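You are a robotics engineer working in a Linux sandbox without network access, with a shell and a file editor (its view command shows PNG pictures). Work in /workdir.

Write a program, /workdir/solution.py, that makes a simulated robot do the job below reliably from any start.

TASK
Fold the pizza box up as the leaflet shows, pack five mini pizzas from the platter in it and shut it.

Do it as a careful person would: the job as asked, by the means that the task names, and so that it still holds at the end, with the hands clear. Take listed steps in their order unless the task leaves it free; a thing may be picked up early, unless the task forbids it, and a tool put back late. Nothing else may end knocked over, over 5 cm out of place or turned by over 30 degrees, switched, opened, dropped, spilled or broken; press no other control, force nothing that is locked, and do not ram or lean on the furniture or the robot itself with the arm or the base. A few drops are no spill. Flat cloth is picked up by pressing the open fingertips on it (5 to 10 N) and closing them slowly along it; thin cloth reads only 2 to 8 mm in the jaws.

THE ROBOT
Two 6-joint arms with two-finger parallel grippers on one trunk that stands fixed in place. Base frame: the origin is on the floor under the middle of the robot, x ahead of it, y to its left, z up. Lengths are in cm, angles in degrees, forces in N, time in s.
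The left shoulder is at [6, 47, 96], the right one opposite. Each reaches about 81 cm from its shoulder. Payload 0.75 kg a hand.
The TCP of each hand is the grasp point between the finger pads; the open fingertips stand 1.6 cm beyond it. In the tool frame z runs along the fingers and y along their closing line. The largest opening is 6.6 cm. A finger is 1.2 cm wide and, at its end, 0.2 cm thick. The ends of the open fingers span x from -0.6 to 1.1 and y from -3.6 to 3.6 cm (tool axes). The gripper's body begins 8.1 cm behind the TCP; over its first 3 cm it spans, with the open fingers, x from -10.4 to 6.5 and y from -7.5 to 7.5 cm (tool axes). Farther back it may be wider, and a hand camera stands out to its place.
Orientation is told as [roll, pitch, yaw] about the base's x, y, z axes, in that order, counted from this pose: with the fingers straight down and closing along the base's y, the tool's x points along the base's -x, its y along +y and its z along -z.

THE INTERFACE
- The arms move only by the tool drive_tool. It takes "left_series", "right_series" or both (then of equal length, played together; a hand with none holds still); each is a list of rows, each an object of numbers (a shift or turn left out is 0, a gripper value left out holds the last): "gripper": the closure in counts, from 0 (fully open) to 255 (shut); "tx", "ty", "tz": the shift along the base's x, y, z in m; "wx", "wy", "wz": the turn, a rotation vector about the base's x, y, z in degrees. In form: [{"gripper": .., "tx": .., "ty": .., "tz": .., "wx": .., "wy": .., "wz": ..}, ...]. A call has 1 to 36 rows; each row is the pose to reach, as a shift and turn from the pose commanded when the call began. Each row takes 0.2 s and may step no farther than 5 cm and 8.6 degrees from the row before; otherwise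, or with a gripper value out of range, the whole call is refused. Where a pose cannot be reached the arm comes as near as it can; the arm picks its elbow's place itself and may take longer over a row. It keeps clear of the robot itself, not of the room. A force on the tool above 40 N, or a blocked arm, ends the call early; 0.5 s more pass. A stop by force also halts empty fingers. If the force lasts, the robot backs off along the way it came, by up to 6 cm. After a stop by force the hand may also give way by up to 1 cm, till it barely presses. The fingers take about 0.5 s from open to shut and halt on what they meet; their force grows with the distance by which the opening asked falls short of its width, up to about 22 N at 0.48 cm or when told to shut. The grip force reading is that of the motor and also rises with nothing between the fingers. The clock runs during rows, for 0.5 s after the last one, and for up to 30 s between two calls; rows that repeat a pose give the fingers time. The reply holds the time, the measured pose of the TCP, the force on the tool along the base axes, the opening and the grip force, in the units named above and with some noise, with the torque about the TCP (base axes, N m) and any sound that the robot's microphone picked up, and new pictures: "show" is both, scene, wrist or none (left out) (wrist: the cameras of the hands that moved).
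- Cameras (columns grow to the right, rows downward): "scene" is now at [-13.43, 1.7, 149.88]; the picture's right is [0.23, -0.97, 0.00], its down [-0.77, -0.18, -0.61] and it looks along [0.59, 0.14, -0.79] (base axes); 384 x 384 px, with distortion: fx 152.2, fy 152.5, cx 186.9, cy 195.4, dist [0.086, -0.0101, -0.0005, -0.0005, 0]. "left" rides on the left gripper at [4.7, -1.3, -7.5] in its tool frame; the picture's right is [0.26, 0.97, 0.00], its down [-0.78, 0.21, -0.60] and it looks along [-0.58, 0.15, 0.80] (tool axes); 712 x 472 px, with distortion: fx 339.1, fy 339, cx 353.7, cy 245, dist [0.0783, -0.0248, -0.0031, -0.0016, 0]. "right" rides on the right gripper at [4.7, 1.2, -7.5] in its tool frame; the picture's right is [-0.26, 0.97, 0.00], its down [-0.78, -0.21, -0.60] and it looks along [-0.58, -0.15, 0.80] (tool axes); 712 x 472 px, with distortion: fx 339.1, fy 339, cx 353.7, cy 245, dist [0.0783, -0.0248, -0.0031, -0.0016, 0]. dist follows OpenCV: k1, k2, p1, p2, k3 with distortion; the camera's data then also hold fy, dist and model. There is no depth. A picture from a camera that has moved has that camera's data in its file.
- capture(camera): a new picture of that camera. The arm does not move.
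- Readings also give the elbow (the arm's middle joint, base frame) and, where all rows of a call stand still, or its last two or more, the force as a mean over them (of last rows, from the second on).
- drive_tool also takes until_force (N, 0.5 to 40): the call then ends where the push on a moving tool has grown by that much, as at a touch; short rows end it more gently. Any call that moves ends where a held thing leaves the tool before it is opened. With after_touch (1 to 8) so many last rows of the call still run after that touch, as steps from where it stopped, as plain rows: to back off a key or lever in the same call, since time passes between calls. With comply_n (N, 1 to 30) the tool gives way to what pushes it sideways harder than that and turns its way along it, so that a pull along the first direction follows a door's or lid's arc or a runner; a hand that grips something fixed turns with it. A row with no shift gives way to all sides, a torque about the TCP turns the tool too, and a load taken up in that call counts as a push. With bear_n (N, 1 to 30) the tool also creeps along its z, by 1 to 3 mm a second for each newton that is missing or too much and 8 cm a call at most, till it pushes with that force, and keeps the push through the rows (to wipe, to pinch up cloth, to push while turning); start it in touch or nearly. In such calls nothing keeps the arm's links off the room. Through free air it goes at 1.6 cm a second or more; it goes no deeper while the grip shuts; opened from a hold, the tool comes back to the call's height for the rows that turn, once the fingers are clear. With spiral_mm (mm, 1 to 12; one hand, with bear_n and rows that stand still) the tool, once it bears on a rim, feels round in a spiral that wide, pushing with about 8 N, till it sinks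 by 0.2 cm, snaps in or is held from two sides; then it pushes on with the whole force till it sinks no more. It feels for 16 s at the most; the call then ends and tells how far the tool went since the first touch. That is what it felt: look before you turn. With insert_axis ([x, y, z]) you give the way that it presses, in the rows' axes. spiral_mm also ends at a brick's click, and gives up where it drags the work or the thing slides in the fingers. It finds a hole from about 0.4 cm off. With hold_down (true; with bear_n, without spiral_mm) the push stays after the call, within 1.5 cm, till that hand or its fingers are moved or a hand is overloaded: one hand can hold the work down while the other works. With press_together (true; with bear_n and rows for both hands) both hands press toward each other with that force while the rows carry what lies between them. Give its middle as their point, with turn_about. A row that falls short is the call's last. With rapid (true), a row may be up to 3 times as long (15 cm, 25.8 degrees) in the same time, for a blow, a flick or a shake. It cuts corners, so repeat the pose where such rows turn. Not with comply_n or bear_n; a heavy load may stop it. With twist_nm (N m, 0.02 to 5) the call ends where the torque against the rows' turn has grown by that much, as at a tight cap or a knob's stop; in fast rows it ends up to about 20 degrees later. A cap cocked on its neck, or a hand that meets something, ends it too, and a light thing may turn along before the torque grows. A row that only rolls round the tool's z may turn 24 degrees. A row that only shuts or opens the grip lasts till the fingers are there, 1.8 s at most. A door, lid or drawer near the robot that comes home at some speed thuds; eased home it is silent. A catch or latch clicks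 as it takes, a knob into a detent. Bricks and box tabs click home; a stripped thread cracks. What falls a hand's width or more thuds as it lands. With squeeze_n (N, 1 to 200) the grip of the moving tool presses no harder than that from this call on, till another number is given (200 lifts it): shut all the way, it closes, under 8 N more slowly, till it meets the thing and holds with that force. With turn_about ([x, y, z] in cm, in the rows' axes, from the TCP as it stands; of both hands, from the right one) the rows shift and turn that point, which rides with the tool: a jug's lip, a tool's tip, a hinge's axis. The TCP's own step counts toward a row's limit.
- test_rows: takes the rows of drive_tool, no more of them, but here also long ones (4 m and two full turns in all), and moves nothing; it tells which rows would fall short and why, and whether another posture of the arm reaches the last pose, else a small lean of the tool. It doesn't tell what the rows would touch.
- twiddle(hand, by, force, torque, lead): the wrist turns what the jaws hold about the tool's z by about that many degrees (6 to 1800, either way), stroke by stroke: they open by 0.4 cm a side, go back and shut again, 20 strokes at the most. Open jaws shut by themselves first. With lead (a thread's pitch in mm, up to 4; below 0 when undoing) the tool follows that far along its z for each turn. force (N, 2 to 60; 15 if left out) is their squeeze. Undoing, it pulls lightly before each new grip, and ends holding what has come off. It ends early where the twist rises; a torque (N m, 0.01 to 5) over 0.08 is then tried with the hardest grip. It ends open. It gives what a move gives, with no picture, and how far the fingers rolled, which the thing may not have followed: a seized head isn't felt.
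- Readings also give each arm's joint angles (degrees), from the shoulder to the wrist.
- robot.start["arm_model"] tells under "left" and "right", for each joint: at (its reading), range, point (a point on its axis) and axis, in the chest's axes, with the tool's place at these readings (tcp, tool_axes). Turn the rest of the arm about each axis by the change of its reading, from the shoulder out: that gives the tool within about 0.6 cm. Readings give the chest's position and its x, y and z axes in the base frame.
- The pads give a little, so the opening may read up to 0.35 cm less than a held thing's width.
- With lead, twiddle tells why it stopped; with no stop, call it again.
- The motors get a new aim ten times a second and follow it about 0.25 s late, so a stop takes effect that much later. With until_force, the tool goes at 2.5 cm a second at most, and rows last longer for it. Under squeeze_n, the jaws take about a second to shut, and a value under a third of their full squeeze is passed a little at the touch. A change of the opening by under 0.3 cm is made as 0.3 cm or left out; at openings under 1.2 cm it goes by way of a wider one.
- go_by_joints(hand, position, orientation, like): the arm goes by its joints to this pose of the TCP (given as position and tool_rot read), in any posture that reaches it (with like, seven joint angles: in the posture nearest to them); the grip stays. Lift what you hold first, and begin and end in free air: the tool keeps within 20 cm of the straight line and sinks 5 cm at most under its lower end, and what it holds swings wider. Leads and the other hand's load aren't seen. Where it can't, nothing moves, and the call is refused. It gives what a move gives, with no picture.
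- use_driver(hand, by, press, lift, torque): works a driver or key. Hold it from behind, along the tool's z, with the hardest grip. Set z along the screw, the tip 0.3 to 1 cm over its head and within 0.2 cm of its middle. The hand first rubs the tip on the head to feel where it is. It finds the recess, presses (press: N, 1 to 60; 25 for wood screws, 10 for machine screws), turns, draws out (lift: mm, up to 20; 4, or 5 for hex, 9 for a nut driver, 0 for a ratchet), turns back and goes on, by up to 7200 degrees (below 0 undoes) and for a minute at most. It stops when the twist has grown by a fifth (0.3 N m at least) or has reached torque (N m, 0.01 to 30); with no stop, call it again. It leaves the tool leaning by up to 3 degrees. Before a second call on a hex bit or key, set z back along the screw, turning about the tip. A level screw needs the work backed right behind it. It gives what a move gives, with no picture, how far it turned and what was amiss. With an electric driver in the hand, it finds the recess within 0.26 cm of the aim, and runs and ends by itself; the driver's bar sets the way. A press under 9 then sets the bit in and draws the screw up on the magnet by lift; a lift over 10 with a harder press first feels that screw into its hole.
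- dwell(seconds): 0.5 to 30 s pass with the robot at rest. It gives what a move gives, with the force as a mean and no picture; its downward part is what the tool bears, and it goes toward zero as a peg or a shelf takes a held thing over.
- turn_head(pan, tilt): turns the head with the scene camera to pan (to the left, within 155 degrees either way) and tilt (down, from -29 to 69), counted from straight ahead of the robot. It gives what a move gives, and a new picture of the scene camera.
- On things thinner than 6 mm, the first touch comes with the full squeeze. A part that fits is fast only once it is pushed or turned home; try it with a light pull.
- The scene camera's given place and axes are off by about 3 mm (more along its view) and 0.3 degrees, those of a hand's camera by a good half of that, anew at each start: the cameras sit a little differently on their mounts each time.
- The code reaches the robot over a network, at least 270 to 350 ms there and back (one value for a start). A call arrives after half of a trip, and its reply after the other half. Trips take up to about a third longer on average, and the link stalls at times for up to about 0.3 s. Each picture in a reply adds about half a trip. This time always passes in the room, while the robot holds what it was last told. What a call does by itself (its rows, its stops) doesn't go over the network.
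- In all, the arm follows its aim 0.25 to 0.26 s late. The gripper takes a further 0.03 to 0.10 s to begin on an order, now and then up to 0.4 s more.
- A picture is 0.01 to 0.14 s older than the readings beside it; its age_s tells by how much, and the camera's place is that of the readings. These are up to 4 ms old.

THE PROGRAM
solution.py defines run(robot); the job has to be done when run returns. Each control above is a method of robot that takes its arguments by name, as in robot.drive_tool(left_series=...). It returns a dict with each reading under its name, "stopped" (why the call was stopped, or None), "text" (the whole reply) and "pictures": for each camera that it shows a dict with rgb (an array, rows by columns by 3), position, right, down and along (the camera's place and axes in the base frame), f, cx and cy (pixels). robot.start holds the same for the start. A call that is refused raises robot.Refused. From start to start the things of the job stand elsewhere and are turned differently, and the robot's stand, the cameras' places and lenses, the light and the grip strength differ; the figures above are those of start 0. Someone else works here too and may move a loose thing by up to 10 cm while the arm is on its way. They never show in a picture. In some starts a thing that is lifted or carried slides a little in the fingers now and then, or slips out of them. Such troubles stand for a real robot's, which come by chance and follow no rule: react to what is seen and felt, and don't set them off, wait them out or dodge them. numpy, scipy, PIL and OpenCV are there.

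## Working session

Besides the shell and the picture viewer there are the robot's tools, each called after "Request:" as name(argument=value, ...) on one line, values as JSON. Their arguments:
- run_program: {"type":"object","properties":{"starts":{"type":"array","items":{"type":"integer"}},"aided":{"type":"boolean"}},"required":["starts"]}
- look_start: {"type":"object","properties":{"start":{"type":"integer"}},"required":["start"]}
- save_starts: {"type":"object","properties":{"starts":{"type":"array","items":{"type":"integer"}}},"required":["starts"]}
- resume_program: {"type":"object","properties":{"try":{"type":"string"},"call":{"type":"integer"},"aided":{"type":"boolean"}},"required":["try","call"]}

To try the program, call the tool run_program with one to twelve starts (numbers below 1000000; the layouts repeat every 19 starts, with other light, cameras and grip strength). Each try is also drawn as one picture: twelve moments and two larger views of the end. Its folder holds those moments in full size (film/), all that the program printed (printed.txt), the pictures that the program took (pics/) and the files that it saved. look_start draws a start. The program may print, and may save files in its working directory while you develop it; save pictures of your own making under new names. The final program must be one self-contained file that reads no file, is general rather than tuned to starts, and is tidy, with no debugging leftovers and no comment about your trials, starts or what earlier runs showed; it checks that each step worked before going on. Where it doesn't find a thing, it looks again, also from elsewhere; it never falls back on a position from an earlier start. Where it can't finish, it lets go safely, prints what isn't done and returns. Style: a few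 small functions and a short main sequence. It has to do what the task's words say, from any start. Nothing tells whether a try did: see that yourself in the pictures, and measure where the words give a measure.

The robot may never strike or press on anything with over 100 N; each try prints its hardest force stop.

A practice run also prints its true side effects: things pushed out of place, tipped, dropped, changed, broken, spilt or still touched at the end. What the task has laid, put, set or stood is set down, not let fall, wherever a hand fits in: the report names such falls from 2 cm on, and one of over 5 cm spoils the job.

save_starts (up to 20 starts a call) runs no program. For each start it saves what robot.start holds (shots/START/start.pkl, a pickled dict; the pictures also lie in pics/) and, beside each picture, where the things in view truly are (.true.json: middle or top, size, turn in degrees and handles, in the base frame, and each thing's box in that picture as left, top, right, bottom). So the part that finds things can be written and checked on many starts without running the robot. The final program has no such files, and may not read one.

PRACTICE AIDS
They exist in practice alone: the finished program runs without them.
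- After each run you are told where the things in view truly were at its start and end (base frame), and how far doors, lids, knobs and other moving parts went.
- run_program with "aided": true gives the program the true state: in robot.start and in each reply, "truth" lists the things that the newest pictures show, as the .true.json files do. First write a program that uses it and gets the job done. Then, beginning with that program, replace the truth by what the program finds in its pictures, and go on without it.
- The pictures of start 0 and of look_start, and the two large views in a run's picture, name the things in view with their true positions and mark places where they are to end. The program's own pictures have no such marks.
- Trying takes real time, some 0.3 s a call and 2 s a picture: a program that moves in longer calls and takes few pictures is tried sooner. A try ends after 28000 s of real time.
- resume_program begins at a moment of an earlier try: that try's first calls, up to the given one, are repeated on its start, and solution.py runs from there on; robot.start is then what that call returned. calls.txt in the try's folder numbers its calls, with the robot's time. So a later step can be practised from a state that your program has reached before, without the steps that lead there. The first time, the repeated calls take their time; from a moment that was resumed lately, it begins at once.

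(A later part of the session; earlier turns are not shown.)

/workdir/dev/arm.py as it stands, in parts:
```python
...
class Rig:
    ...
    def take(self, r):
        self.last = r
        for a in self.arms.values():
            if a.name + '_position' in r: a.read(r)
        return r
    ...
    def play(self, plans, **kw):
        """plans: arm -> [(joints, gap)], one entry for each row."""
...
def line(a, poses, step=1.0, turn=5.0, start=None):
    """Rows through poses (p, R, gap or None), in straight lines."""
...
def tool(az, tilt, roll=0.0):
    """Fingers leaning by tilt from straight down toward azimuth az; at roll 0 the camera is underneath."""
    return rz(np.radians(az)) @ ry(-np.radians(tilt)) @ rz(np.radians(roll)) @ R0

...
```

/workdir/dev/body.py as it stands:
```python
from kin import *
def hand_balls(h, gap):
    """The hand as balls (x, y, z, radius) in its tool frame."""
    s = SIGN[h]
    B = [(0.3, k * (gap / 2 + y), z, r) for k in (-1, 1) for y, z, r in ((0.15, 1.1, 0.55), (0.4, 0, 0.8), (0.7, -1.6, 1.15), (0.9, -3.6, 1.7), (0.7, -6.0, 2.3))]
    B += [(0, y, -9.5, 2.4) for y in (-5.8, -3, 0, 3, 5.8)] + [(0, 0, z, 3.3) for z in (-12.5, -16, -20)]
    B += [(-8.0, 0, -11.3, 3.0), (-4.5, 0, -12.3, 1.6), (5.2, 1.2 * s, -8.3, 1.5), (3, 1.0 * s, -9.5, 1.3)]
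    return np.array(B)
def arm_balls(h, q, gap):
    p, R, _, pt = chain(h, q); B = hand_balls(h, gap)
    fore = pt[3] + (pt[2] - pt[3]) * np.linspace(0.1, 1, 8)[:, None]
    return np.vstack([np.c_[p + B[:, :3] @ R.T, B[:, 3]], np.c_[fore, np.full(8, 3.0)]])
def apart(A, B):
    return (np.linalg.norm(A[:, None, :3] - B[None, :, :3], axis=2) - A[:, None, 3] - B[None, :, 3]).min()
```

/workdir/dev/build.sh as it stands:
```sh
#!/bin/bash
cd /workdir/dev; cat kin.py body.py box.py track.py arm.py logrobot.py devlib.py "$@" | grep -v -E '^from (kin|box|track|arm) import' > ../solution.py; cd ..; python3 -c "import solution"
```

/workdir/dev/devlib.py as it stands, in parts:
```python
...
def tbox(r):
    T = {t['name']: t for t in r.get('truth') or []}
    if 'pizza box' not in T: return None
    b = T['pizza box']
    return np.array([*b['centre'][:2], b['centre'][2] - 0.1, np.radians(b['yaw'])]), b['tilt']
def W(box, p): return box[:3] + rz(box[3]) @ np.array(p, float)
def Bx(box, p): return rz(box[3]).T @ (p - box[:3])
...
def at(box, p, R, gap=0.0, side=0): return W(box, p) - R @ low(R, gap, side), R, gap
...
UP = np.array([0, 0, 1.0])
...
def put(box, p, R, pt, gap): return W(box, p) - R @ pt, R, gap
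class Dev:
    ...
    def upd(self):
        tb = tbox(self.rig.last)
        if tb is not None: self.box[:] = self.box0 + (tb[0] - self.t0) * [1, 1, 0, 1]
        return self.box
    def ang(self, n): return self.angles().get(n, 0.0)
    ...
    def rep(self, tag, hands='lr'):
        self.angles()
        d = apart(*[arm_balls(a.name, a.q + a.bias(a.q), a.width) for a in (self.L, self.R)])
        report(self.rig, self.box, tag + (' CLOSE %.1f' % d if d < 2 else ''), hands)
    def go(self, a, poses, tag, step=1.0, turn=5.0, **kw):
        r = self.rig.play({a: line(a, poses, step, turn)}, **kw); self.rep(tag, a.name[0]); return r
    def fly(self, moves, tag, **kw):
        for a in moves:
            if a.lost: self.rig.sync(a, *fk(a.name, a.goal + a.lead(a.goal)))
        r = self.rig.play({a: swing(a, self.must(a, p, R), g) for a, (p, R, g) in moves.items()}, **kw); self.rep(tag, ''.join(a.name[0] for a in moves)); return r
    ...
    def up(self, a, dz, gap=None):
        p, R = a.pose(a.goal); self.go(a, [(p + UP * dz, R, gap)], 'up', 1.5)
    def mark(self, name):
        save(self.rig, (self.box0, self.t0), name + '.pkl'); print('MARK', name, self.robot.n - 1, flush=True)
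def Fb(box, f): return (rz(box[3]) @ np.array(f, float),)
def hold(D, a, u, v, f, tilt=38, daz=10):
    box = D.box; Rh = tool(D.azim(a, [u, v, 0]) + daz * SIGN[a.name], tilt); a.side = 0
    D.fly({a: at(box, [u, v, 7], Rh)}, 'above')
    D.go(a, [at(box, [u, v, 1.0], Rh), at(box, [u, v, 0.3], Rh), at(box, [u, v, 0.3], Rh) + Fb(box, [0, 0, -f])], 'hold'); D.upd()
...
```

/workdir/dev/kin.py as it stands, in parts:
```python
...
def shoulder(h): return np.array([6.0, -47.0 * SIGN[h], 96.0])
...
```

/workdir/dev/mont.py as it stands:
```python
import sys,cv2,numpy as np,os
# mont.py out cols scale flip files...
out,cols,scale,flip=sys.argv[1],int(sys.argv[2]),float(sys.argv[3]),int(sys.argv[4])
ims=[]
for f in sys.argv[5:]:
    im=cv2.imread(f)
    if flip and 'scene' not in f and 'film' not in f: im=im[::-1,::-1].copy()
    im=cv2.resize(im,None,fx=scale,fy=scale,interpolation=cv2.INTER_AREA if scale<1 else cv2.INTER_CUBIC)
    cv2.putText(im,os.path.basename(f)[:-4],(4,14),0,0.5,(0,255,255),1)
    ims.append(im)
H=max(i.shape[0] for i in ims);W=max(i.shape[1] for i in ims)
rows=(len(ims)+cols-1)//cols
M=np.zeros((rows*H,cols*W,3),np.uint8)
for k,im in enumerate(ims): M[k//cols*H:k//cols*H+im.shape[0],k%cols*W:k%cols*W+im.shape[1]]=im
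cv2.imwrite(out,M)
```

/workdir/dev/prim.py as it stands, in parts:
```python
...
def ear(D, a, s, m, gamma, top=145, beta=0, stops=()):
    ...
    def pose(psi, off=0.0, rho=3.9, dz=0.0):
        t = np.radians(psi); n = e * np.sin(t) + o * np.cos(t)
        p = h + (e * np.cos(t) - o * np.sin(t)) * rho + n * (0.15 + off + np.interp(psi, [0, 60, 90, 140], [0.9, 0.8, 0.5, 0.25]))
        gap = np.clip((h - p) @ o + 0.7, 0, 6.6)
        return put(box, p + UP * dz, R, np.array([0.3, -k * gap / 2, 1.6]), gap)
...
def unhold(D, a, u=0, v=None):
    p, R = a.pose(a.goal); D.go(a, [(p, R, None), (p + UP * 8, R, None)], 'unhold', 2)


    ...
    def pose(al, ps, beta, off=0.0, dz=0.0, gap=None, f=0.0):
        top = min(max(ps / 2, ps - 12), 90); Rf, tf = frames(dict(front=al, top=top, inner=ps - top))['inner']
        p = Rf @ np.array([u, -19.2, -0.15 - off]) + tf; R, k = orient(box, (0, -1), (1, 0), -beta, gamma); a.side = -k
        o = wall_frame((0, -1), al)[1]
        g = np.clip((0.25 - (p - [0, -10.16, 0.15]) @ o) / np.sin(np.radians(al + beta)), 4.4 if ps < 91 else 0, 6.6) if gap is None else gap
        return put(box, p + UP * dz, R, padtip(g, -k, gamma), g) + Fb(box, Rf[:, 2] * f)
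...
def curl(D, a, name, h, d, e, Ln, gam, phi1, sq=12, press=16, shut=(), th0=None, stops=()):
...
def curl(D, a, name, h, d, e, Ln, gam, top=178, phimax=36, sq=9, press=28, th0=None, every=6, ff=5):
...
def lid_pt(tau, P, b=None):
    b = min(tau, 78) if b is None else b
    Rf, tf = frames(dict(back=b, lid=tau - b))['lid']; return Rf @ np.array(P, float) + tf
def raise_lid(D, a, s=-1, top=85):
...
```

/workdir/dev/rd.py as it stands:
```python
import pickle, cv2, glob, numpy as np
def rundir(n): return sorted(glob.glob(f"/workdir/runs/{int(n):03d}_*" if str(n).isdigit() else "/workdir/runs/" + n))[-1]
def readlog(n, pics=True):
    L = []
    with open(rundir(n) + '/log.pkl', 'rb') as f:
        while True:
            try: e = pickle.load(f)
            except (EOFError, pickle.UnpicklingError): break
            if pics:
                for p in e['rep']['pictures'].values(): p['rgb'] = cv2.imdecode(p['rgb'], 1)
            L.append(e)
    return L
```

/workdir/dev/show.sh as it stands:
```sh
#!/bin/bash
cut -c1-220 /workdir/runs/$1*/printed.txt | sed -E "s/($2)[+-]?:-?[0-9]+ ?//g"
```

```bash
cd /workdir; dev/show.sh 029 'fear|side|front|inner|top' | grep -v -E ' (above|down|squeeze) ' | head -22
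```

```text
2 hold | r [-0.06 -4.16  0.49] e[-0.06 -0.16  0.19] F[-1 -2 20] w0.0/17| box [ 0.  -0.4  0.1] -1 t0 flap:98 wing+:95
3 up | l [10.79 25.83 11.8 ] e[-0.15 -0.17 -0.04] F[ 0  0 -4] w6.5/0| box [-0.1 -0.5  0.1] -1 t0 flap:98 wing+:95
6 ear 178 | l [8.88 6.73 2.53] e[-0.14  0.31 -0.16] F[-12   9   2] w1.3/2| box [-0.1 -0.5  0.1] -1 t0 bear+:172 bear-:84 
7 back | l [ 5.91 11.95  7.85] e[0.04 0.04 0.09] F[ 0  0 -4] w4.4/0| box [-0.1 -0.5  0.1] -1 t0 bear+:91 wing+:95
10 ear 178 | l [-8.73  6.77  2.61] e[ 0.17  0.34 -0.14] F[1 0 0] w1.3/0| box [-0.1 -0.5  0.1] -1 t0 bear+:91 bear-:172 
11 back | l [-5.51 11.98  7.68] e[0.09 0.04 0.01] F[ 0 -1 -5] w4.6/0| box [-0.1 -0.5  0.1] -1 t0 bear-:93 wing-:98
12 away | l [ 2.99 21.85 15.93] e[-0.02  0.23 -0.08] F[ 6 -3 -1] w6.6/0| box [-0.1 -0.5  0.1] -1 t0 bear+:91 bear-:93 
MARK ears 12
14 grip | l [-9.32 26.93  1.62] e[-0.17 -0.07 -0.13] F[-2  0  8] w0.2/12| box [-0.1 -0.5  0.1] -1 t0 wing-:92
15 raise 30 | l [-9.32 23.26  9.59] e[-0.18  0.07 -0.25] F[-1  0 -7] w0.2/8| box [-0.1 -0.5  0.1] -1 t0 lid:7 wing-:90
16 raise 60 | l [-9.21 16.48 14.91] e[-0.06  0.11 -0.2 ] F[-6  7 -2] w0.2/9| box [-0.1 -0.5  0.1] -1 t0 lid:8 wing-:91
17 raise 85 | l [-9.14  9.61 16.34] e[ 0.01  0.34 -0.02] F[-7 13  3] w0.2/8| box [-0.1 -0.5  0.1] -1 t0 lid:-4 wing-:90
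18 ease | l [-9.23 21.58 11.64] e[-0.08 -0.19  0.15] F[ 3 -3  2] w0.3/9| box [-0.1 -0.5  0.1] -1 t0 lid:5 wing-:91
19 let go | l [-9.11 16.68 17.46] e[ 0.03 -0.09 -0.03] F[-4  4 -1] w3.0/0| box [-0.1 -0.5  0.1] -1 t0 bear-:93 wing-:91
20 unhold | r [ 0.03 -4.04  8.49] e[0.13 0.06 0.19] F[ 0  0 -4] w0.0/17| box [ 0.  -0.4  0.1] -1 t0 bear-:93 wing-:91
21 away | l [ 0.12 19.98 26.  ] e[ 0.12 -0.02 -0.  ] F[ 2 -1 -3] w6.6/0| box [ 0.  -0.4  0.1] -1 t0 back:24 bear+:91 bear-:93 
MARK raised 21
23 hold | r [ -0.   -10.08   5.23] e[-0.   -0.18  0.13] F[-4 -3 15] w0.0/17| box [-0.1 -0.5  0.1] -1 t0 bear+:91 bear-:93 flap:98 
25 behind | l [-0.12 32.7   8.15] e[-0.12  0.04  0.08] F[-4  3  0] w6.6/0| box [-0.1 -0.5  0.1] -1 t0 flap:98 lid:-1 wing+:95 wing-:91
26 swing 70 | l [ 0.1  18.87 21.46] e[0.1  0.15 0.05] F[-5  4 -2] w6.6/0| box [-0.1 -0.5  0.1] -1 t0 flap:98 lid:5 wing+:95 wing-:91
27 swing 90 | l [ 0.13 11.51 22.84] e[0.13 0.08 0.  ] F[-6  8 -2] w6.6/0| box [-0.1 -0.5  0.2] -1 t0 flap:98 lid:7 wing+:95 wing-:91
Traceback (most recent call last):
```

```bash
cd /workdir/dev; cat >> prim.py <<'E'
def swing_lid(D, a, taus, approach=True, t0=None, u=0.0, f=0):
    box = D.box; R = tool(np.degrees(box[3]) - 75, 40); a.side = 0
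    def P(tau, out=0.0, dz=0.0):
        b = min(tau, 86) + np.interp(tau, [168, 180], [0, 4])
        p = lid_pt(tau, [u, np.interp(tau, [60, 120], [32.8, 31]), -0.2], b)
        return put(box, p + np.array([0, out, dz]), R, np.array([np.interp(tau, [100, 140], [-0.2, 0.8]), 0, 1.6]), 0.0) + Fb(box, [0, 0, -f])
    was = D.ang('back') + D.ang('lid') if t0 is None else t0
    if approach:
        D.fly({a: P(was, 5, 4)[:3]}, 'above'); D.go(a, [P(was, 4, -1.5), P(was, 0.5, -1)], 'behind', 1.5)
    for t in taus:
        D.go(a, [P(x) for x in np.linspace(was, t, int(abs(t - was) / 5) + 2)[1:]], 'swing %d' % t, 1.5); was = t
E
cat > exp20.py <<'E'
def run(robot):
    D = Dev(robot, 1500, '/workdir/runs/029_start12/raised.pkl'); L, Rr, box = D.L, D.R, D.box
    D.known.update({'back': 24, 'lid': 0})
    Rh = tool(80, 42, 0); Rr.side = 0
    D.fly({Rr: at(box, [0, -9.9, 10], Rh)}, 'above')
    D.go(Rr, [at(box, [0, -9.9, 5.8], Rh), at(box, [0, -9.9, 5.1], Rh), at(box, [0, -9.9, 5.1], Rh) + Fb(box, [0, 0, -10])], 'hold')
    swing_lid(D, L, (70, 100, 125))
    p, R = Rr.pose(Rr.goal); D.go(Rr, [(p + UP * 0.7, R, None), (p + [-3, -12, 3], R, 6.6)], 'unhold', 2, show='both'); D.mark('half')
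    swing_lid(D, L, (145, 160, 166, 170, 174, 177, 180), approach=False, t0=125)
    for f in (5, 12, 20): swing_lid(D, L, (180,), approach=False, t0=180, f=f)
    D.rig.take(D.robot.capture(camera='right')); D.rep('pic')
    D.up(L, 2); D.up(L, 8)
    D.fly({L: at(box, [0, 14, 25], tool(-60, 25), 6.6)}, 'away', show='both'); D.mark('shut')
E
./build.sh prim.py exp20.py
```

```text
(no output)
```

Request:
resume_program(try="029_start12", call=234, aided=true)

```text
start 12: the program ran to its end; ended at 644 s after 22 calls; force stops 0; side effects: none; picture: runs/030_start12/film.png
truly, at the start (base frame, cm): pizza box middle [40.1, 6.6, 74.1], turned -1.0 degrees; mini pizza middle [35.9, -25.5, 76.0], turned -84.0 degrees; pizza box inside top [40.1, 6.8, 74.3], turned -1.0 degrees; mini pizza middle [43.7, -29.0, 76.0], turned 136.0 degrees; mini pizza middle [28.6, -31.5, 76.0], turned -14.0 degrees; mini pizza middle [44.2, -38.4, 76.0], turned 66.0 degrees; mini pizza middle [36.4, -35.0, 76.0], turned -154.0 degrees; pizza box left front ear middle [27.9, -5.9, 74.1], turned to -0.0 degrees (shut 90.0, open 0.0); pizza box left side middle [28.1, 6.8, 74.1], turned to 0.0 degrees (shut 90.0, open 0.0); pizza box front wall middle [39.9, -6.0, 74.1], turned to -0.0 degrees (shut 90.0, open 0.0); pizza box wall top middle [39.9, -8.7, 74.1], turned to -0.0 degrees (shut 90.0, open 0.0); pizza box inner wall middle [39.9, -11.4, 74.1], turned to 0.0 degrees (shut 90.0, open 0.0); pizza box left back ear middle [28.3, 19.3, 74.1], turned to 0.0 degrees (shut 90.0, open 0.0); pizza box right front ear middle [52.0, -6.3, 74.1], turned to -0.0 degrees (shut 90.0, open 0.0); pizza box back wall middle [40.3, 19.2, 74.1], turned to -0.0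 degrees (shut 90.0, open 0.0); pizza box right side middle [52.2, 6.4, 74.1], turned to 0.0 degrees (shut 90.0, open 0.0)
truly, at the end (base frame, cm): pizza box middle [43.8, 2.5, 74.1], turned 0.0 degrees; mini pizza middle [35.9, -25.5, 76.0], turned -84.0 degrees; pizza box inside top [43.8, 2.6, 74.3], turned 0.0 degrees; mini pizza middle [28.6, -31.5, 76.0], turned -14.0 degrees; mini pizza middle [44.2, -38.4, 76.0], turned 66.0 degrees; mini pizza middle [36.4, -35.0, 76.0], turned -154.0 degrees; pizza box lid flap middle [43.8, 6.8, 95.1], turned to 97.5 degrees (shut 90.0, open 0.0); pizza box wall top middle [43.9, -7.4, 79.0], turned to 80.2 degrees (shut 90.0, open 0.0); pizza box lid middle [43.8, 12.0, 87.0], turned to 57.2 degrees (shut 90.0, open 0.0); pizza box front wall middle [43.9, -7.7, 76.6], turned to 89.5 degrees (shut 90.0, open 0.0); platter middle [38.1, -31.1, 74.6], turned 66.0 degrees; pizza box inner wall middle [43.9, -7.0, 76.7], turned to 98.8 degrees (shut 90.0, open 0.0); pizza box left lid wing middle [34.6, 10.0, 86.7], turned to 91.3 degrees (shut 90.0, open 0.0); pizza box right lid wing middle [52.8, 10.2, 86.7], turned to 94.6 degrees (shut 90.0, open 0.0); pizza box left side middle [34.2, 2.4, 76.6], turned to 91.4 degrees (shut 90.0, open 0.0); pizza box back wall middle [43.8, 14.1, 76.1], turned to 53.9 degrees (shut 90.0, open 0.0)
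truly, parts that move: pizza box left front ear turns from 90 (shut) to 0 (open) degrees: -0 at the start, -0 to 89.7 on the way, 89.6 at the end; pizza box left side turns from 90 (shut) to 0 (open) degrees: 0 at the start, 0 to 91.5 on the way, 91.4 at the end; pizza box front wall turns from 90 (shut) to 0 (open) degrees: -0 at the start, -0 to 90.2 on the way, 89.5 at the end; pizza box wall top turns from 90 (shut) to 0 (open) degrees: -0 at the start, -0 to 80.2 on the way, 80.2 at the end; pizza box inner wall turns from 90 (shut) to 0 (open) degrees: 0 at the start, 0 to 98.8 on the way, 98.8 at the end; pizza box left back ear turns from 90 (shut) to 0 (open) degrees: 0 at the start, 0 to 172 on the way, 92.6 at the end; pizza box right front ear turns from 90 (shut) to 0 (open) degrees: -0 at the start, -0 to -0 on the way, -0 at the end; pizza box back wall turns from 90 (shut) to 0 (open) degrees: -0 at the start, -0 to 90.6 on the way, 53.9 at the end
ing-:91
10 swing 160 | l [ 0.2  -4.44 10.76] e[0.2  0.07 0.14] F[-4  5  3] w0.0/16| box [-0.1 -1.2  0.1] -1 t0 fear-:90 flap:98 front:90 inner:99 lid:67 side+:89 side-:92 top:80 wing+:95 wing-:91
11 swing 166 | l [ 0.18 -4.96  9.11] e[0.18 0.06 0.1 ] F[-4  5  3] w0.0/17| box [-0.1 -1.2  0.1] -1 t0 fear-:90 flap:98 front:90 inner:99 lid:74 side+:89 side-:92 top:80 wing+:95 wing-:91
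12 swing 170 | l [ 0.2  -5.26  7.94] e[0.2  0.06 0.02] F[-6  5  3] w0.0/17| box [-0.1 -1.2  0.1] -1 t0 fear-:90 flap:98 front:90 inner:99 lid:79 side+:89 side-:92 top:80 wing+:95 wing-:91
13 swing 174 | l [ 0.27 -5.51  6.87] e[0.27 0.1  0.04] F[-4  6  3] w0.0/17| box [ 0.  -1.2  0.1] -1 t0 fear-:90 flap:98 front:90 inner:99 lid:83 side+:89 side-:92 top:80 wing+:95 wing-:91
14 swing 177 | l [ 0.31 -5.66  6.  ] e[0.31 0.1  0.02] F[-5  6  3] w0.0/17| box [ 0.  -1.2  0.1] -1 t0 fear-:90 flap:98 front:90 inner:99 lid:86 side+:89 side-:92 top:80 wing+:95 wing-:91
15 swing 180 | l [ 0.32 -5.82  5.36] e[0.32 0.06 0.21] F[-2  2  3] w0.0/17| box [ 0.  -1.2  0.1] -1 t0 fear-:90 flap:98 front:90 inner:99 lid:88 side+:89 side-:92 top:80 wing+:95 wing-:91
16 swing 180 | l [ 0.08 -5.56  4.65] e[ 0.08  0.32 -0.5 ] F[1 0 3] w0.0/17| box [-0.1 -1.2  0.1] -1 t0 fear-:90 flap:98 front:90 inner:99 lid:91 side+:89 side-:91 top:80 wing+:95 wing-:91
17 swing 180 | l [ 0.02 -5.5   4.49] e[ 0.02  0.38 -0.66] F[-1  1 10] w0.0/17| box [-0.1 -1.2  0.1] -1 t0 fear-:90 flap:98 front:90 inner:99 lid:92 side+:89 side-:91 top:80 wing+:95 wing-:91
18 swing 180 | l [ 0.03 -5.5   4.47] e[ 0.03  0.38 -0.68] F[ 4 -3 14] w0.0/17| box [-0.1 -1.2  0.1] -1 t0 fear-:90 flap:98 front:90 inner:99 lid:92 side+:89 side-:91 top:80 wing+:95 wing-:91
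19 pic | l [ 0.03 -5.5   4.47] e[ 0.03  0.38 -0.68] F[ 4 -3 14] w0.0/0| r [ -3.41 -21.82   8.28] e[-0.07 -0.02  0.18] F[ 2  1 -4] w6.6/0| box [-0.1 -1.2  0.1] -1 t0 fear-:90 flap:98 front:90 inner:99 lid:92 side+:89 side-:91 top:80 wing+:95 wing-:91
20 up | l [-0.   -5.76  7.12] e[-0.    0.12 -0.03] F[ 1 -1 -4] w0.0/17| box [-0.2 -1.1  0.1] -1 t0 fear-:90 flap:98 front:90 inner:99 lid:84 side+:89 side-:91 top:80 wing+:95 wing-:91
21 up | l [ 0.15 -5.75 15.27] e[0.15 0.13 0.12] F[ 2 -3 -4] w0.0/17| box [-0.2 -1.1  0.1] -1 t0 fear-:90 flap:98 front:90 inner:99 lid:65 side+:89 top:80 wing+:95 wing-:91
22 away | l [ 0.21 14.19 24.96] e[ 0.2   0.19 -0.04] F[ 7 -5  1] w6.5/0| box [ 0.2 -0.6  0.1] -2 t0 back:54 flap:98 front:90 inner:99 lid:57 side-:91 top:80 wing+:95 wing-:91
MARK shut 22
```

```bash
cd /workdir; dev/show.sh 030 'fear|side|inner|top' | head -12; ls runs/030*/pics
```

```text
1 above | r [ 0.08 -9.94 10.03] e[ 0.08 -0.04  0.03] F[ 7  4 -4] w0.0/17| box [-0.1 -0.5  0.1] -1 t0 flap:98 front:90 lid:-1 wing+:95
2 hold | r [ -0.06 -10.04   5.26] e[-0.06 -0.14  0.16] F[-5 -4 16] w0.0/16| box [-0.1 -0.5  0.1] -1 t0 bear+:91 bear-:93 flap:98 front:90 
3 above | l [-0.08 36.84 12.08] e[ 0.12 -0.02  0.02] F[2 0 2] w0.0/17| box [-0.1 -0.5  0.1] -1 t0 flap:98 front:90 lid:-1 wing+:95
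4 behind | l [-0.14 32.66  7.11] e[0.06 0.3  0.05] F[ 5  2 -3] w0.0/17| box [-0.1 -0.5  0.1] -1 t0 flap:98 front:90 lid:-1 wing+:95 wing-:91
5 swing 70 | l [-0.09 18.91 20.45] e[0.11 0.18 0.01] F[-5  2  0] w0.0/16| box [-0.1 -0.5  0.1] -1 t0 flap:98 front:90 lid:5 wing+:95 wing-:91
6 swing 100 | l [-0.2   8.66 20.58] e[ 0.    0.12 -0.14] F[-5  4  0] w0.0/17| box [-0.1 -0.5  0.2] -1 t0 flap:98 front:90 lid:8 wing+:95 wing-:91
7 swing 125 | l [ 0.18  2.   17.89] e[ 0.26  0.26 -0.06] F[-5  6  0] w0.0/16| box [-0.1 -0.5  0.2] -1 t0 flap:98 front:90 lid:33 wing+:95 wing-:91
8 unhold | r [ -3.27 -21.84   8.17] e[ 0.07 -0.03  0.07] F[ 6  2 -4] w6.6/0| box [-0.1 -0.8  0.1] -1 t0 back:91 flap:98 front:90 lid:33 wing+:95 wing-:91
MARK half 8
9 swing 145 | l [ 0.25 -2.44 14.36] e[0.25 0.09 0.06] F[-4  5  1] w0.0/17| box [-0.1 -1.2  0.1] -1 t0 flap:98 front:90 lid:52 wing+:95 wing-:91
10 swing 160 | l [ 0.2  -4.44 10.76] e[0.2  0.07 0.14] F[-4  5  3] w0.0/16| box [-0.1 -1.2  0.1] -1 t0 flap:98 front:90 lid:67 wing+:95 wing-:91
11 swing 166 | l [ 0.18 -4.96  9.11] e[0.18 0.06 0.1 ] F[-4  5  3] w0.0/17| box [-0.1 -1.2  0.1] -1 t0 flap:98 front:90 lid:74 wing+:95 wing-:91
293_left.json
293_left.png
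293_scene.json
293_scene.png
301_right.json
301_right.png
301_scene.json
301_scene.png
312_right.json
312_right.png
315_left.json
315_left.png
315_scene.json
315_scene.png
```

```bash
cd /workdir; python3 dev/mont.py tmp/a.png 2 1 1 runs/030_start12/pics/312_right.png runs/030_start12/pics/301_right.png;  ls runs/004*/pics | head -40; python3 - <<'E'
import sys; sys.path.insert(0,'dev')
from rd import *
L=readlog(30,False)
for e in L[14:22]: print([l for l in e['rep'].get('text','').split('\n') if 'heard' in l or 'stop' in l], [(t['name'][10:],t['now']) for t in e['rep']['truth'] if 'now' in t and t['name'][10:] in ('lid','back wall','lid flap')])
E
```

```text
000_left.json
000_left.png
000_right.json
000_right.png
000_scene.json
000_scene.png
002_left.json
002_left.png
004_left.json
004_left.png
008_left.json
008_left.png
010_left.json
010_left.png
014_left.json
014_left.png
016_left.json
016_left.png
019_left.json
019_left.png
021_right.json
021_right.png
023_right.json
023_right.png
026_right.json
026_right.png
028_right.json
028_right.png
031_right.json
031_right.png
032_right.json
032_right.png
032_scene.json
032_scene.png
[] [('lid flap', 98.1), ('lid', 86.0)]
[] [('lid flap', 98.1), ('lid', 88.5)]
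[] [('lid', 91.2), ('lid flap', 98.1)]
[] [('lid', 91.7), ('lid flap', 98.0)]
[] [('lid', 91.7), ('lid flap', 98.1)]
[] [('lid', 91.7), ('lid flap', 98.2)]
[] [('lid flap', 97.5), ('lid', 84.5)]
[] [('lid flap', 97.5), ('lid', 64.6)]
```

View /workdir/tmp/a.png

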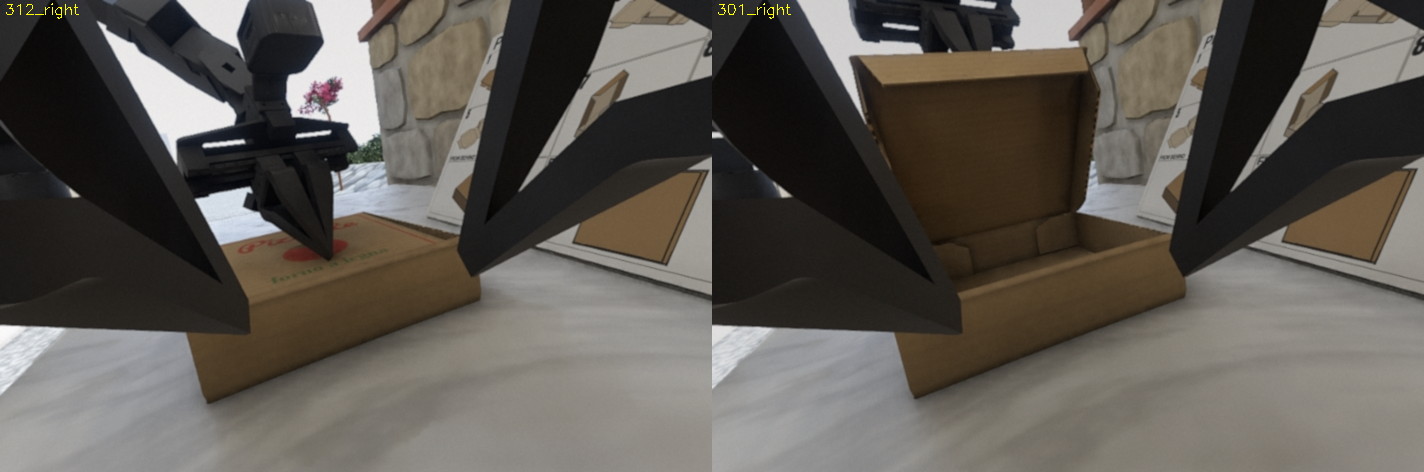

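```bash
cd /workdir
dev/show.sh 018 'xxx' | sed -n '9,60p' | grep -v above | sed -E 's/\|.*\| box [^t]*t[0-9]+//' | tr '\n' ';'; cd dev; cat > exp21.py <<'E'
def run(robot):
    D = Dev(robot, 1500, '/workdir/runs/030_start12/half.pkl'); L, Rr, box = D.L, D.R, D.box
    swing_lid(D, L, (145, 180), approach=False, t0=125)
    swing_lid(D, L, (180,), approach=False, t0=180, f=8)
    for _ in range(2): D.rig.take(D.robot.dwell(seconds=30)); D.rep('dwell')
    D.up(L, 2); D.up(L, 8)
    D.fly({L: at(box, [0, 14, 25], tool(-60, 25), 6.6)}, 'away', show='both')
    D.rig.take(D.robot.dwell(seconds=10)); D.rep('dwell')
E
./build.sh prim.py exp21.py
```

```text
9 pinch 24  side+:9.4 side-:9.9;10 open  front:0.2 side+:9.4 side-:9.9;11 away  side+:9.4 side-:9.9;MARK pinched 11;13 hold  front:0.2 side+:9.4 side-:9.9;15 push 90  side+:9.4 side-:43.6;16 back  side+:9.4 side-:19.2;18 push 130  side+:9.4 side-:111.9;19 back  side+:9.4 side-:57.1;21 push 150  bear-:-9.2 fear-:-9.2 side+:9.4 side-:139.4;22 back  bear-:-0.7 fear-:-0.7 side+:9.4 side-:72.7;stopped: stopped in row 16 (left hand): the force on the tool passed its limit at 44 N (the readings are from after the stop); the commanded pose is now the measured one;24 push 178  bear-:-25.0 fear-:-25.0 side+:9.4 side-:144.9;25 back  bear-:-8.6 fear-:-8.6 side+:9.4 side-:79.1;28 push 130  fear-:-8.6 side+:9.7 side-:79.1;29 dwell | box [-0.3 -0.4  0.2] -1 t0 fear-:-8.6 side+:9.7 side-:79.1;30 back  fear-:-8.6 side+:9.7 side-:79.1;32 push 130  back:-0.2 fear-:-8.6 side+:11.5 side-:79.0;33 back  back:-0.2 fear-:-8.6 side+:11.5 side-:79.0;35 push 185  fear-:-8.6 front:0.2 side+:11.3 side-:79.0;36 dwell | box [-0.3 -0.5  0.1] 0 t0 fear-:-8.6 front:0.2 side+:11.3 side-:79.0;37 back  fear-:-8.6 front:0.2 side+:11.3 side-:79.0;38 dwell | box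 [-0.3 -0.5  0.2] 0 t0 fear-:-8.6 front:0.2 side+:11.3 side-:79.0;39 away  fear-:-8.6 front:0.2 side+:11.3 side-:79.0;MARK sides 39;
```

Request:
resume_program(try="030_start12", call=242, aided=true)

```text
start 12: the program ran to its end; ended at 709 s after 9 calls; force stops 0; side effects: none; picture: runs/031_start12/film.png
truly, at the start (base frame, cm): pizza box middle [40.1, 6.6, 74.1], turned -1.0 degrees; mini pizza middle [35.9, -25.5, 76.0], turned -84.0 degrees; pizza box inside top [40.1, 6.8, 74.3], turned -1.0 degrees; mini pizza middle [43.7, -29.0, 76.0], turned 136.0 degrees; mini pizza middle [28.6, -31.5, 76.0], turned -14.0 degrees; mini pizza middle [44.2, -38.4, 76.0], turned 66.0 degrees; mini pizza middle [36.4, -35.0, 76.0], turned -154.0 degrees; pizza box left front ear middle [27.9, -5.9, 74.1], turned to -0.0 degrees (shut 90.0, open 0.0); pizza box left side middle [28.1, 6.8, 74.1], turned to 0.0 degrees (shut 90.0, open 0.0); pizza box front wall middle [39.9, -6.0, 74.1], turned to -0.0 degrees (shut 90.0, open 0.0); pizza box wall top middle [39.9, -8.7, 74.1], turned to -0.0 degrees (shut 90.0, open 0.0); pizza box inner wall middle [39.9, -11.4, 74.1], turned to 0.0 degrees (shut 90.0, open 0.0); pizza box left back ear middle [28.3, 19.3, 74.1], turned to 0.0 degrees (shut 90.0, open 0.0); pizza box right front ear middle [52.0, -6.3, 74.1], turned to -0.0 degrees (shut 90.0, open 0.0); pizza box back wall middle [40.3, 19.2, 74.1], turned to -0.0 degrees (shut 90.0, open 0.0); pizza box right side middle [52.2, 6.4, 74.1], turned to 0.0 degrees (shut 90.0, open 0.0)
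truly, at the end (base frame, cm): pizza box middle [43.4, 1.7, 74.1], turned 1.0 degrees; mini pizza middle [35.9, -25.5, 76.0], turned -84.0 degrees; mini pizza middle [28.6, -31.5, 76.0], turned -14.0 degrees; mini pizza middle [44.2, -38.4, 76.0], turned 66.0 degrees; mini pizza middle [36.4, -35.0, 76.0], turned -154.0 degrees; pizza box wall top middle [43.5, -8.1, 79.0], turned to 80.3 degrees (shut 90.0, open 0.0); pizza box front wall middle [43.5, -8.5, 76.6], turned to 89.5 degrees (shut 90.0, open 0.0); pizza box inner wall middle [43.5, -7.8, 76.7], turned to 98.8 degrees (shut 90.0, open 0.0); platter middle [38.1, -31.1, 74.6], turned 66.0 degrees; pizza box lid flap middle [43.5, -4.2, 88.3], turned to 98.4 degrees (shut 90.0, open 0.0); pizza box lid middle [43.3, 4.6, 84.5], turned to 62.6 degrees (shut 90.0, open 0.0); pizza box left side middle [33.8, 1.6, 76.6], turned to 91.4 degrees (shut 90.0, open 0.0); pizza box left lid wing middle [34.2, 3.1, 83.1], turned to 91.3 degrees (shut 90.0, open 0.0); pizza box right lid wing middle [52.4, 3.4, 83.1], turned to 94.8 degrees (shut 90.0, open 0.0); pizza box back wall middle [43.3, 12.2, 76.5], turned to 82.3 degrees (shut 90.0, open 0.0); pizza box right back ear middle [50.2, 11.7, 76.6], turned to 89.0 degrees (shut 90.0, open 0.0)
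truly, parts that move: pizza box left front ear turns from 90 (shut) to 0 (open) degrees: -0 at the start, -0 to -0 on the way, -0 at the end; pizza box left side turns from 90 (shut) to 0 (open) degrees: 0 at the start, 0 to 91.5 on the way, 91.4 at the end; pizza box front wall turns from 90 (shut) to 0 (open) degrees: -0 at the start, -0 to 90.2 on the way, 89.5 at the end; pizza box wall top turns from 90 (shut) to 0 (open) degrees: -0 at the start, -0 to 80.3 on the way, 80.3 at the end; pizza box inner wall turns from 90 (shut) to 0 (open) degrees: 0 at the start, 0 to 98.8 on the way, 98.8 at the end; pizza box left back ear turns from 90 (shut) to 0 (open) degrees: 0 at the start, 0 to 92.6 on the way, 92.6 at the end; pizza box right front ear turns from 90 (shut) to 0 (open) degrees: -0 at the start, -0 to -0 on the way, -0 at the end; pizza box back wall turns from 90 (shut) to 0 (open) degrees: -0 at the start, -0 to 90.6 on the way, 82.3 at the end
1 swing 145 | l [ 0.27 -2.47 14.36] e[0.27 0.06 0.05] F[-5  6  1] w0.0/17| box [ 0.  -1.2  0.1] -1 t0 flap:98 front:90 inner:99 lid:52 side+:89 top:80 wing+:95 wing-:91
2 swing 180 | l [ 0.26 -5.77  5.21] e[0.26 0.11 0.06] F[-4  6  4] w0.0/17| box [ 0.  -1.3  0.1] -1 t0 flap:98 front:90 inner:99 lid:89 side+:89 side-:92 top:80 wing+:95 wing-:91
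3 swing 180 | l [-0.   -5.56  4.52] e[-0.    0.32 -0.63] F[ 4 -4  6] w0.0/17| box [-0.2 -1.1  0.1] -1 t0 flap:98 front:90 inner:99 lid:92 side+:89 side-:92 top:80 wing+:95 wing-:91
4 dwell | l [ 0.01 -5.5   4.51] e[ 0.01  0.38 -0.64] F[ 1 -1  7] w0.0/17| r [ -3.38 -21.54   8.46] e[-0.04 -0.03  0.36] F[ 0  1 -1] w6.6/0| box [-0.2 -1.1  0.1] -1 t0 flap:99 front:90 inner:99 lid:92 side+:89 side-:91 top:80 wing+:95 wing-:91
5 dwell | l [-0.   -5.49  4.49] e[-0.    0.39 -0.66] F[ 2 -1  6] w0.0/16| r [ -3.34 -21.54   8.57] e[-0.01 -0.03  0.47] F[0 0 0] w6.6/0| box [-0.2 -1.1  0.1] -1 t0 flap:101 front:90 inner:99 lid:92 side+:89 side-:91 top:80 wing+:95 wing-:91
6 up | l [ 0.28 -5.93  7.31] e[ 0.28 -0.05  0.16] F[ 2  0 -4] w0.0/17| box [-0.2 -1.1  0.1] -1 t0 flap:98 front:90 inner:99 lid:85 side+:89 side-:91 top:80 wing+:95 wing-:91
7 up | l [ 0.04 -5.69 15.26] e[0.04 0.19 0.11] F[ 0 -1 -3] w0.0/17| box [-0.2 -1.1  0.1] -1 t0 flap:98 front:90 inner:99 lid:65 side-:91 top:80 wing+:95 wing-:91
8 away | l [-0.01 14.26 24.96] e[-0.01  0.26 -0.04] F[ 6 -5 -1] w6.5/0| box [-0.2 -1.1  0.1] -1 t0 back:82 bear+:89 flap:98 front:90 inner:99 lid:63 side-:91 top:80 wing+:95 wing-:91
9 dwell | l [-0.1  14.42 25.  ] e[-0.11  0.42 -0.  ] F[ 4 -3 -1] w6.5/0| r [ -3.34 -21.54   8.61] e[-0.01 -0.03  0.51] F[1 0 0] w6.6/0| box [-0.2 -1.1  0.1] -1 t0 back:82 bear+:89 flap:98 front:90 inner:99 lid:63 side-:91 top:80 wing+:95 wing-:91
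```

```bash
cd /workdir/dev; cat >> prim.py <<'E'
def pack(D, a, spots, sq=4.5):
    P = sorted([t['centre'] for t in D.rig.take(D.robot.capture(camera='scene'))['truth'] if t['name'] == 'mini pizza'], key=lambda c: -c[1]); a.side = 0
    for c, (u, v, tilt) in zip(P, spots):
        c = np.array(c) + (D.box0 - D.t0)[:3] * [1, 1, 0]; c[2] = D.box[2] + 1.2 + 0.75; d = c - shoulder(a.name)
        R = tool(np.degrees(np.arctan2(d[1], d[0])) + 20, tilt); pt = np.array([0.3, 0, 1.35]); p = c - R @ pt
        D.fly({a: (p + UP * 9, R, 6.6)}, 'above')
        D.go(a, [(p + UP * 2, R, 6.6), (p, R, 6.6), (p, R, 6.6)], 'down', 1.5)
        D.go(a, [(p, R, 0.0)] * 6, 'grip', squeeze_n=sq)
        D.go(a, [(p + UP * 9, R, 0.0)], 'lift', 1.5)
        R = tool(np.degrees(D.upd()[3]) + 82, tilt); p = W(D.box, [u, v, 0.3 + 0.75]) - R @ pt
        D.fly({a: (p + UP * 9, R, 0.0)}, 'carry')
        D.go(a, [(p + UP * 1, R, 0.0), (p, R, 0.0), (p, R, 0.0)], 'set', 1.5)
        D.go(a, [(p, R, 6.1)] * 3 + [(p + UP * 9, R, 6.1)], 'release', 1.5)
    print([(np.round(Bx(tbox(D.rig.last)[0], np.array(t['centre'])), 1), t['tilt']) for t in D.rig.last['truth'] if t['name'] == 'mini pizza'])
def close(D, L, Rr, f=8):
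    box = D.upd(); Rh = tool(np.degrees(box[3]) + 85, 42, 0); Rr.side = 0
    D.fly({Rr: at(box, [0, -9.9, 10], Rh)}, 'above')
    D.go(Rr, [at(box, [0, -9.9, 5.8], Rh), at(box, [0, -9.9, 5.1], Rh), at(box, [0, -9.9, 5.1], Rh) + Fb(box, [0, 0, -10])], 'hold')
    swing_lid(D, L, (70, 100, 115, 130, 140))
    tip = lambda v, z: put(box, [0, v, z], Rh, np.array([-0.2, 0, 1.6]), 0.0)
    D.go(Rr, [at(box, [0, -9.9, 5.8], Rh), tip(-14, 7)], 'unhold', 2, show='both'); D.mark('half'); D.upd()
    swing_lid(D, L, (150, 158), approach=False, t0=140); D.upd()
    D.go(Rr, [tip(-14, 9.6), tip(-8.7, 9.6)], 'tuck', 1.0)
    R = tool(np.degrees(box[3]) - 75, 40)
    for tau, z in ((163, 7.9), (168, 6.2), (172, 6.2)):
        p = put(box, lid_pt(tau, [0, 31, -0.2], 86), R, np.array([0.8, 0, 1.6]), 0.0)
        D.rig.play({L: line(L, [p], 0.4), Rr: line(Rr, [tip(-8.7, z)], 0.4)}); D.rep('both %d' % tau)
    D.go(Rr, [tip(-14, 7), tip(-20, 9)[:2] + (6.6,)], 'out', 2, show='wrist')
    swing_lid(D, L, (176, 180), approach=False, t0=172)
    swing_lid(D, L, (180,), approach=False, t0=180, f=f)
    D.up(L, 2); D.up(L, 8)
    D.rig.take(D.robot.dwell(seconds=10)); D.rep('dwell', ''); D.rig.take(D.robot.capture(camera='right')); D.rig.take(D.robot.capture(camera='scene')); D.rep('end', '')
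E
cat > exp22.py <<'E'
def run(robot):
    D = Dev(robot, 1500, '/workdir/runs/026_start12/curled.pkl'); L, Rr, box = D.L, D.R, D.box
    D.known.update({'wing+': 19, 'side+': 89, 'side-': 91, 'bear+': 74, 'bear-': 84})
    hold(D, Rr, 0, -4, 15, 25)
    ear(D, L, 1, 1, 20, 178); ear(D, L, -1, 1, 10, 178); unhold(D, Rr)
    D.fly({L: at(box, [0, 26, 12], tool(-45, 15), 6.6), Rr: at(box, [0, -15, 14], tool(70, 15), 6.6)}, 'away', show='both')
    curl(D, L, 'wing+', (9.2, 26), (1, 0), (0, -1), 3.95, -15, every=30); D.mark('ears')
    curl(D, L, 'wing+', (9.2, 26), (1, 0), (0, -1), 3.95, -15, top=128, every=30)
    curl(D, L, 'flap', (0, 34.3), (0, 1), (1, 0), 4.1, 5, every=30)
    curl(D, L, 'wing-', (-9.2, 26), (-1, 0), (0, -1), 3.95, 5, top=128, every=30)
    hold(D, Rr, 0, -4, 15, 25)
    raise_lid(D, L); unhold(D, Rr)
    D.fly({L: at(box, [0, 26, 26], tool(-45, 15), 6.6), Rr: at(box, [0, -8, 16], tool(70, 15), 6.6)}, 'away', show='both'); D.upd(); D.mark('raised')
    pack(D, Rr, [(4.2, 4.8, 27), (-4.2, 4.8, 22), (0, 0, 20), (4.2, -4.6, 15), (-4.2, -4.6, 10)]); D.mark('packed')
    close(D, L, Rr)
E
./build.sh prim.py exp22.py
```

```text
(no output)
```

Request:
resume_program(try="026_start12", call=158, aided=true)

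```text
start 12: the program crashed; ended at 548 s after 48 calls; force stops 0; side effects: mini pizza is still touched; picture: runs/032_start12/film.png
truly, at the start (base frame, cm): pizza box middle [40.1, 6.6, 74.1], turned -1.0 degrees; mini pizza middle [35.9, -25.5, 76.0], turned -84.0 degrees; pizza box inside top [40.1, 6.8, 74.3], turned -1.0 degrees; mini pizza middle [43.7, -29.0, 76.0], turned 136.0 degrees; mini pizza middle [28.6, -31.5, 76.0], turned -14.0 degrees; mini pizza middle [44.2, -38.4, 76.0], turned 66.0 degrees; mini pizza middle [36.4, -35.0, 76.0], turned -154.0 degrees; pizza box left front ear middle [27.9, -5.9, 74.1], turned to -0.0 degrees (shut 90.0, open 0.0); pizza box left side middle [28.1, 6.8, 74.1], turned to 0.0 degrees (shut 90.0, open 0.0); pizza box front wall middle [39.9, -6.0, 74.1], turned to -0.0 degrees (shut 90.0, open 0.0); pizza box wall top middle [39.9, -8.7, 74.1], turned to -0.0 degrees (shut 90.0, open 0.0); pizza box inner wall middle [39.9, -11.4, 74.1], turned to 0.0 degrees (shut 90.0, open 0.0); pizza box left back ear middle [28.3, 19.3, 74.1], turned to 0.0 degrees (shut 90.0, open 0.0); pizza box right front ear middle [52.0, -6.3, 74.1], turned to -0.0 degrees (shut 90.0, open 0.0); pizza box back wall middle [40.3, 19.2, 74.1], turned to -0.0 degrees (shut 90.0, open 0.0); pizza box right side middle [52.2, 6.4, 74.1], turned to 0.0 degrees (shut 90.0, open 0.0)
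truly, at the end (base frame, cm): pizza box middle [44.2, 1.1, 74.1], turned -1.0 degrees; mini pizza middle [35.8, -25.4, 85.0], turned -84.0 degrees; pizza box inside top [44.2, 1.2, 74.3], turned -1.0 degrees; mini pizza middle [43.7, -29.0, 76.0], turned 136.0 degrees; mini pizza middle [28.6, -31.5, 76.0], turned -14.0 degrees; mini pizza middle [36.4, -35.0, 76.0], turned -154.0 degrees; platter middle [38.1, -31.1, 74.6], turned 66.0 degrees; pizza box lid flap middle [45.1, 33.4, 84.4], turned to 82.9 degrees (shut 90.0, open 0.0); pizza box left front ear middle [37.3, -8.6, 76.5], turned to 89.6 degrees (shut 90.0, open 0.0); pizza box wall top middle [44.0, -8.8, 79.0], turned to 80.2 degrees (shut 90.0, open 0.0); pizza box front wall middle [44.0, -9.1, 76.6], turned to 89.5 degrees (shut 90.0, open 0.0); pizza box inner wall middle [44.0, -8.4, 76.7], turned to 98.8 degrees (shut 90.0, open 0.0); pizza box lid middle [44.8, 24.8, 79.2], turned to -1.5 degrees (shut 90.0, open 0.0); pizza box left lid wing middle [34.9, 24.7, 80.9], turned to 67.1 degrees (shut 90.0, open 0.0); pizza box right lid wing middle [54.6, 24.2, 81.0], turned to 71.4 degrees (shut 90.0, open 0.0); pizza box left side middle [34.6, 1.3, 76.6], turned to 91.1 degrees (shut 90.0, open 0.0)
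truly, parts that move: pizza box left front ear turns from 90 (shut) to 0 (open) degrees: -0 at the start, -0 to 89.6 on the way, 89.6 at the end; pizza box left side turns from 90 (shut) to 0 (open) degrees: 0 at the start, 0 to 91.5 on the way, 91.1 at the end; pizza box front wall turns from 90 (shut) to 0 (open) degrees: -0 at the start, -0 to 89.5 on the way, 89.5 at the end; pizza box wall top turns from 90 (shut) to 0 (open) degrees: -0 at the start, -0 to 80.2 on the way, 80.2 at the end; pizza box inner wall turns from 90 (shut) to 0 (open) degrees: 0 at the start, 0 to 98.8 on the way, 98.8 at the end; pizza box left back ear turns from 90 (shut) to 0 (open) degrees: 0 at the start, 0 to 172 on the way, 89.2 at the end; pizza box right front ear turns from 90 (shut) to 0 (open) degrees: -0 at the start, -0 to -0 on the way, -0 at the end; pizza box back wall turns from 90 (shut) to 0 (open) degrees: -0 at the start, -0 to 79.9 on the way, 21.4 at the end
] -2 t0 bear-:89 flap:83 front:90 inner:99 lid:4 side+:89 side-:91 top:80 wing-:88
41 let go | l [-9.18 16.72 17.42] e[-0.03 -0.04 -0.07] F[-4  6 -1] w3.0/0| box [-0.1 -0.5  0.1] -2 t0 back:21 bear+:91 bear-:89 front:90 inner:99 side+:89 side-:91 top:80 wing-:67
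42 unhold | r [-0.45 -3.74  8.49] e[-0.05  0.16  0.19] F[ 0  1 -4] w0.0/17| box [-0.1 -0.4  0.1] -1 t0 bear+:91 bear-:89 front:90 inner:99 lid:-2 side+:89 side-:91 top:80 wing-:67
43 away | l [-0.13 26.02 25.97] e[-0.13  0.02 -0.03] F[ 6 -3  1] w6.6/0| r [ 0.13 -7.91 16.25] e[0.13 0.09 0.25] F[ 1  1 -4] w6.6/0| box [-0.1 -0.4  0.1] -1 t0 fear-:90 flap:83 front:90 inner:99 lid:-2 side+:89 side-:91 top:80 wing-:67
MARK raised 43
45 above | r [ -8.3  -26.83  10.62] e[0.01 0.09 0.12] F[ 5  2 -3] w6.6/0| box [-0.1 -0.5  0.1] -1 t0 fear-:90 flap:83 front:90 inner:99 lid:-2 top:80 wing+:71 wing-:67
46 down | r [ -8.28 -26.96   1.49] e[ 0.04 -0.03 -0.01] F[-1  0  2] w6.6/0| box [-0.1 -0.5  0.1] -1 t0 fear-:90 flap:83 front:90 inner:99 lid:-2 top:80 wing+:71 wing-:67
47 grip | r [ -8.27 -27.01   1.4 ] e[ 0.05 -0.08 -0.1 ] F[1 0 4] w4.8/4| box [-0.1 -0.5  0.1] -1 t0 fear-:90 flap:83 front:90 inner:99 lid:-2 top:80 wing+:71 wing-:67
48 lift | r [ -8.27 -26.98  10.42] e[ 0.04 -0.05 -0.08] F[-1  1 -4] w4.6/3| box [-0.1 -0.5  0.1] -1 t0 fear-:90 flap:83 front:90 inner:99 lid:-2 top:80 wing+:71 wing-:67
Traceback (most recent call last):
  File "solution.py", line 777, in run
    pack(D, Rr, [(4.2, 4.8, 27), (-4.2, 4.8, 22), (0, 0, 20), (4.2, -4.6, 15), (-4.2, -4.6, 10)]); D.mark('packed')
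    ~~~~^^^^^^^^^^^^^^^^^^^^^^^^^^^^^^^^^^^^^^^^^^^^^^^^^^^^^^^^^^^^^^^^^^^^^^^^^^^^^^^^^^^^^^^^^
  File "solution.py", line 742, in pack
    D.fly({a: (p + UP * 9, R, 0.0)}, 'carry')
    ~~~~~^^^^^^^^^^^^^^^^^^^^^^^^^^^^^^^^^^^^
  File "solution.py", line 490, in fly
    r = self.rig.play({a: swing(a, self.must(a, p, R), g) for a, (p, R, g) in moves.items()}, **kw); self.rep(tag, ''.join(a.name[0] for a in moves)); return r
                                   ~~~~~~~~~^^^^^^^^^
  File "solution.py", line 493, in must
    if not inlim(q): raise Trouble('%s cannot reach %s' % (a.name, p))
                     ^^^^^^^^^^^^^^^^^^^^^^^^^^^^^^^^^^^^^^^^^^^^^^^^^
<run_path>.Trouble: right cannot reach [48.44  5.99 85.27]
```

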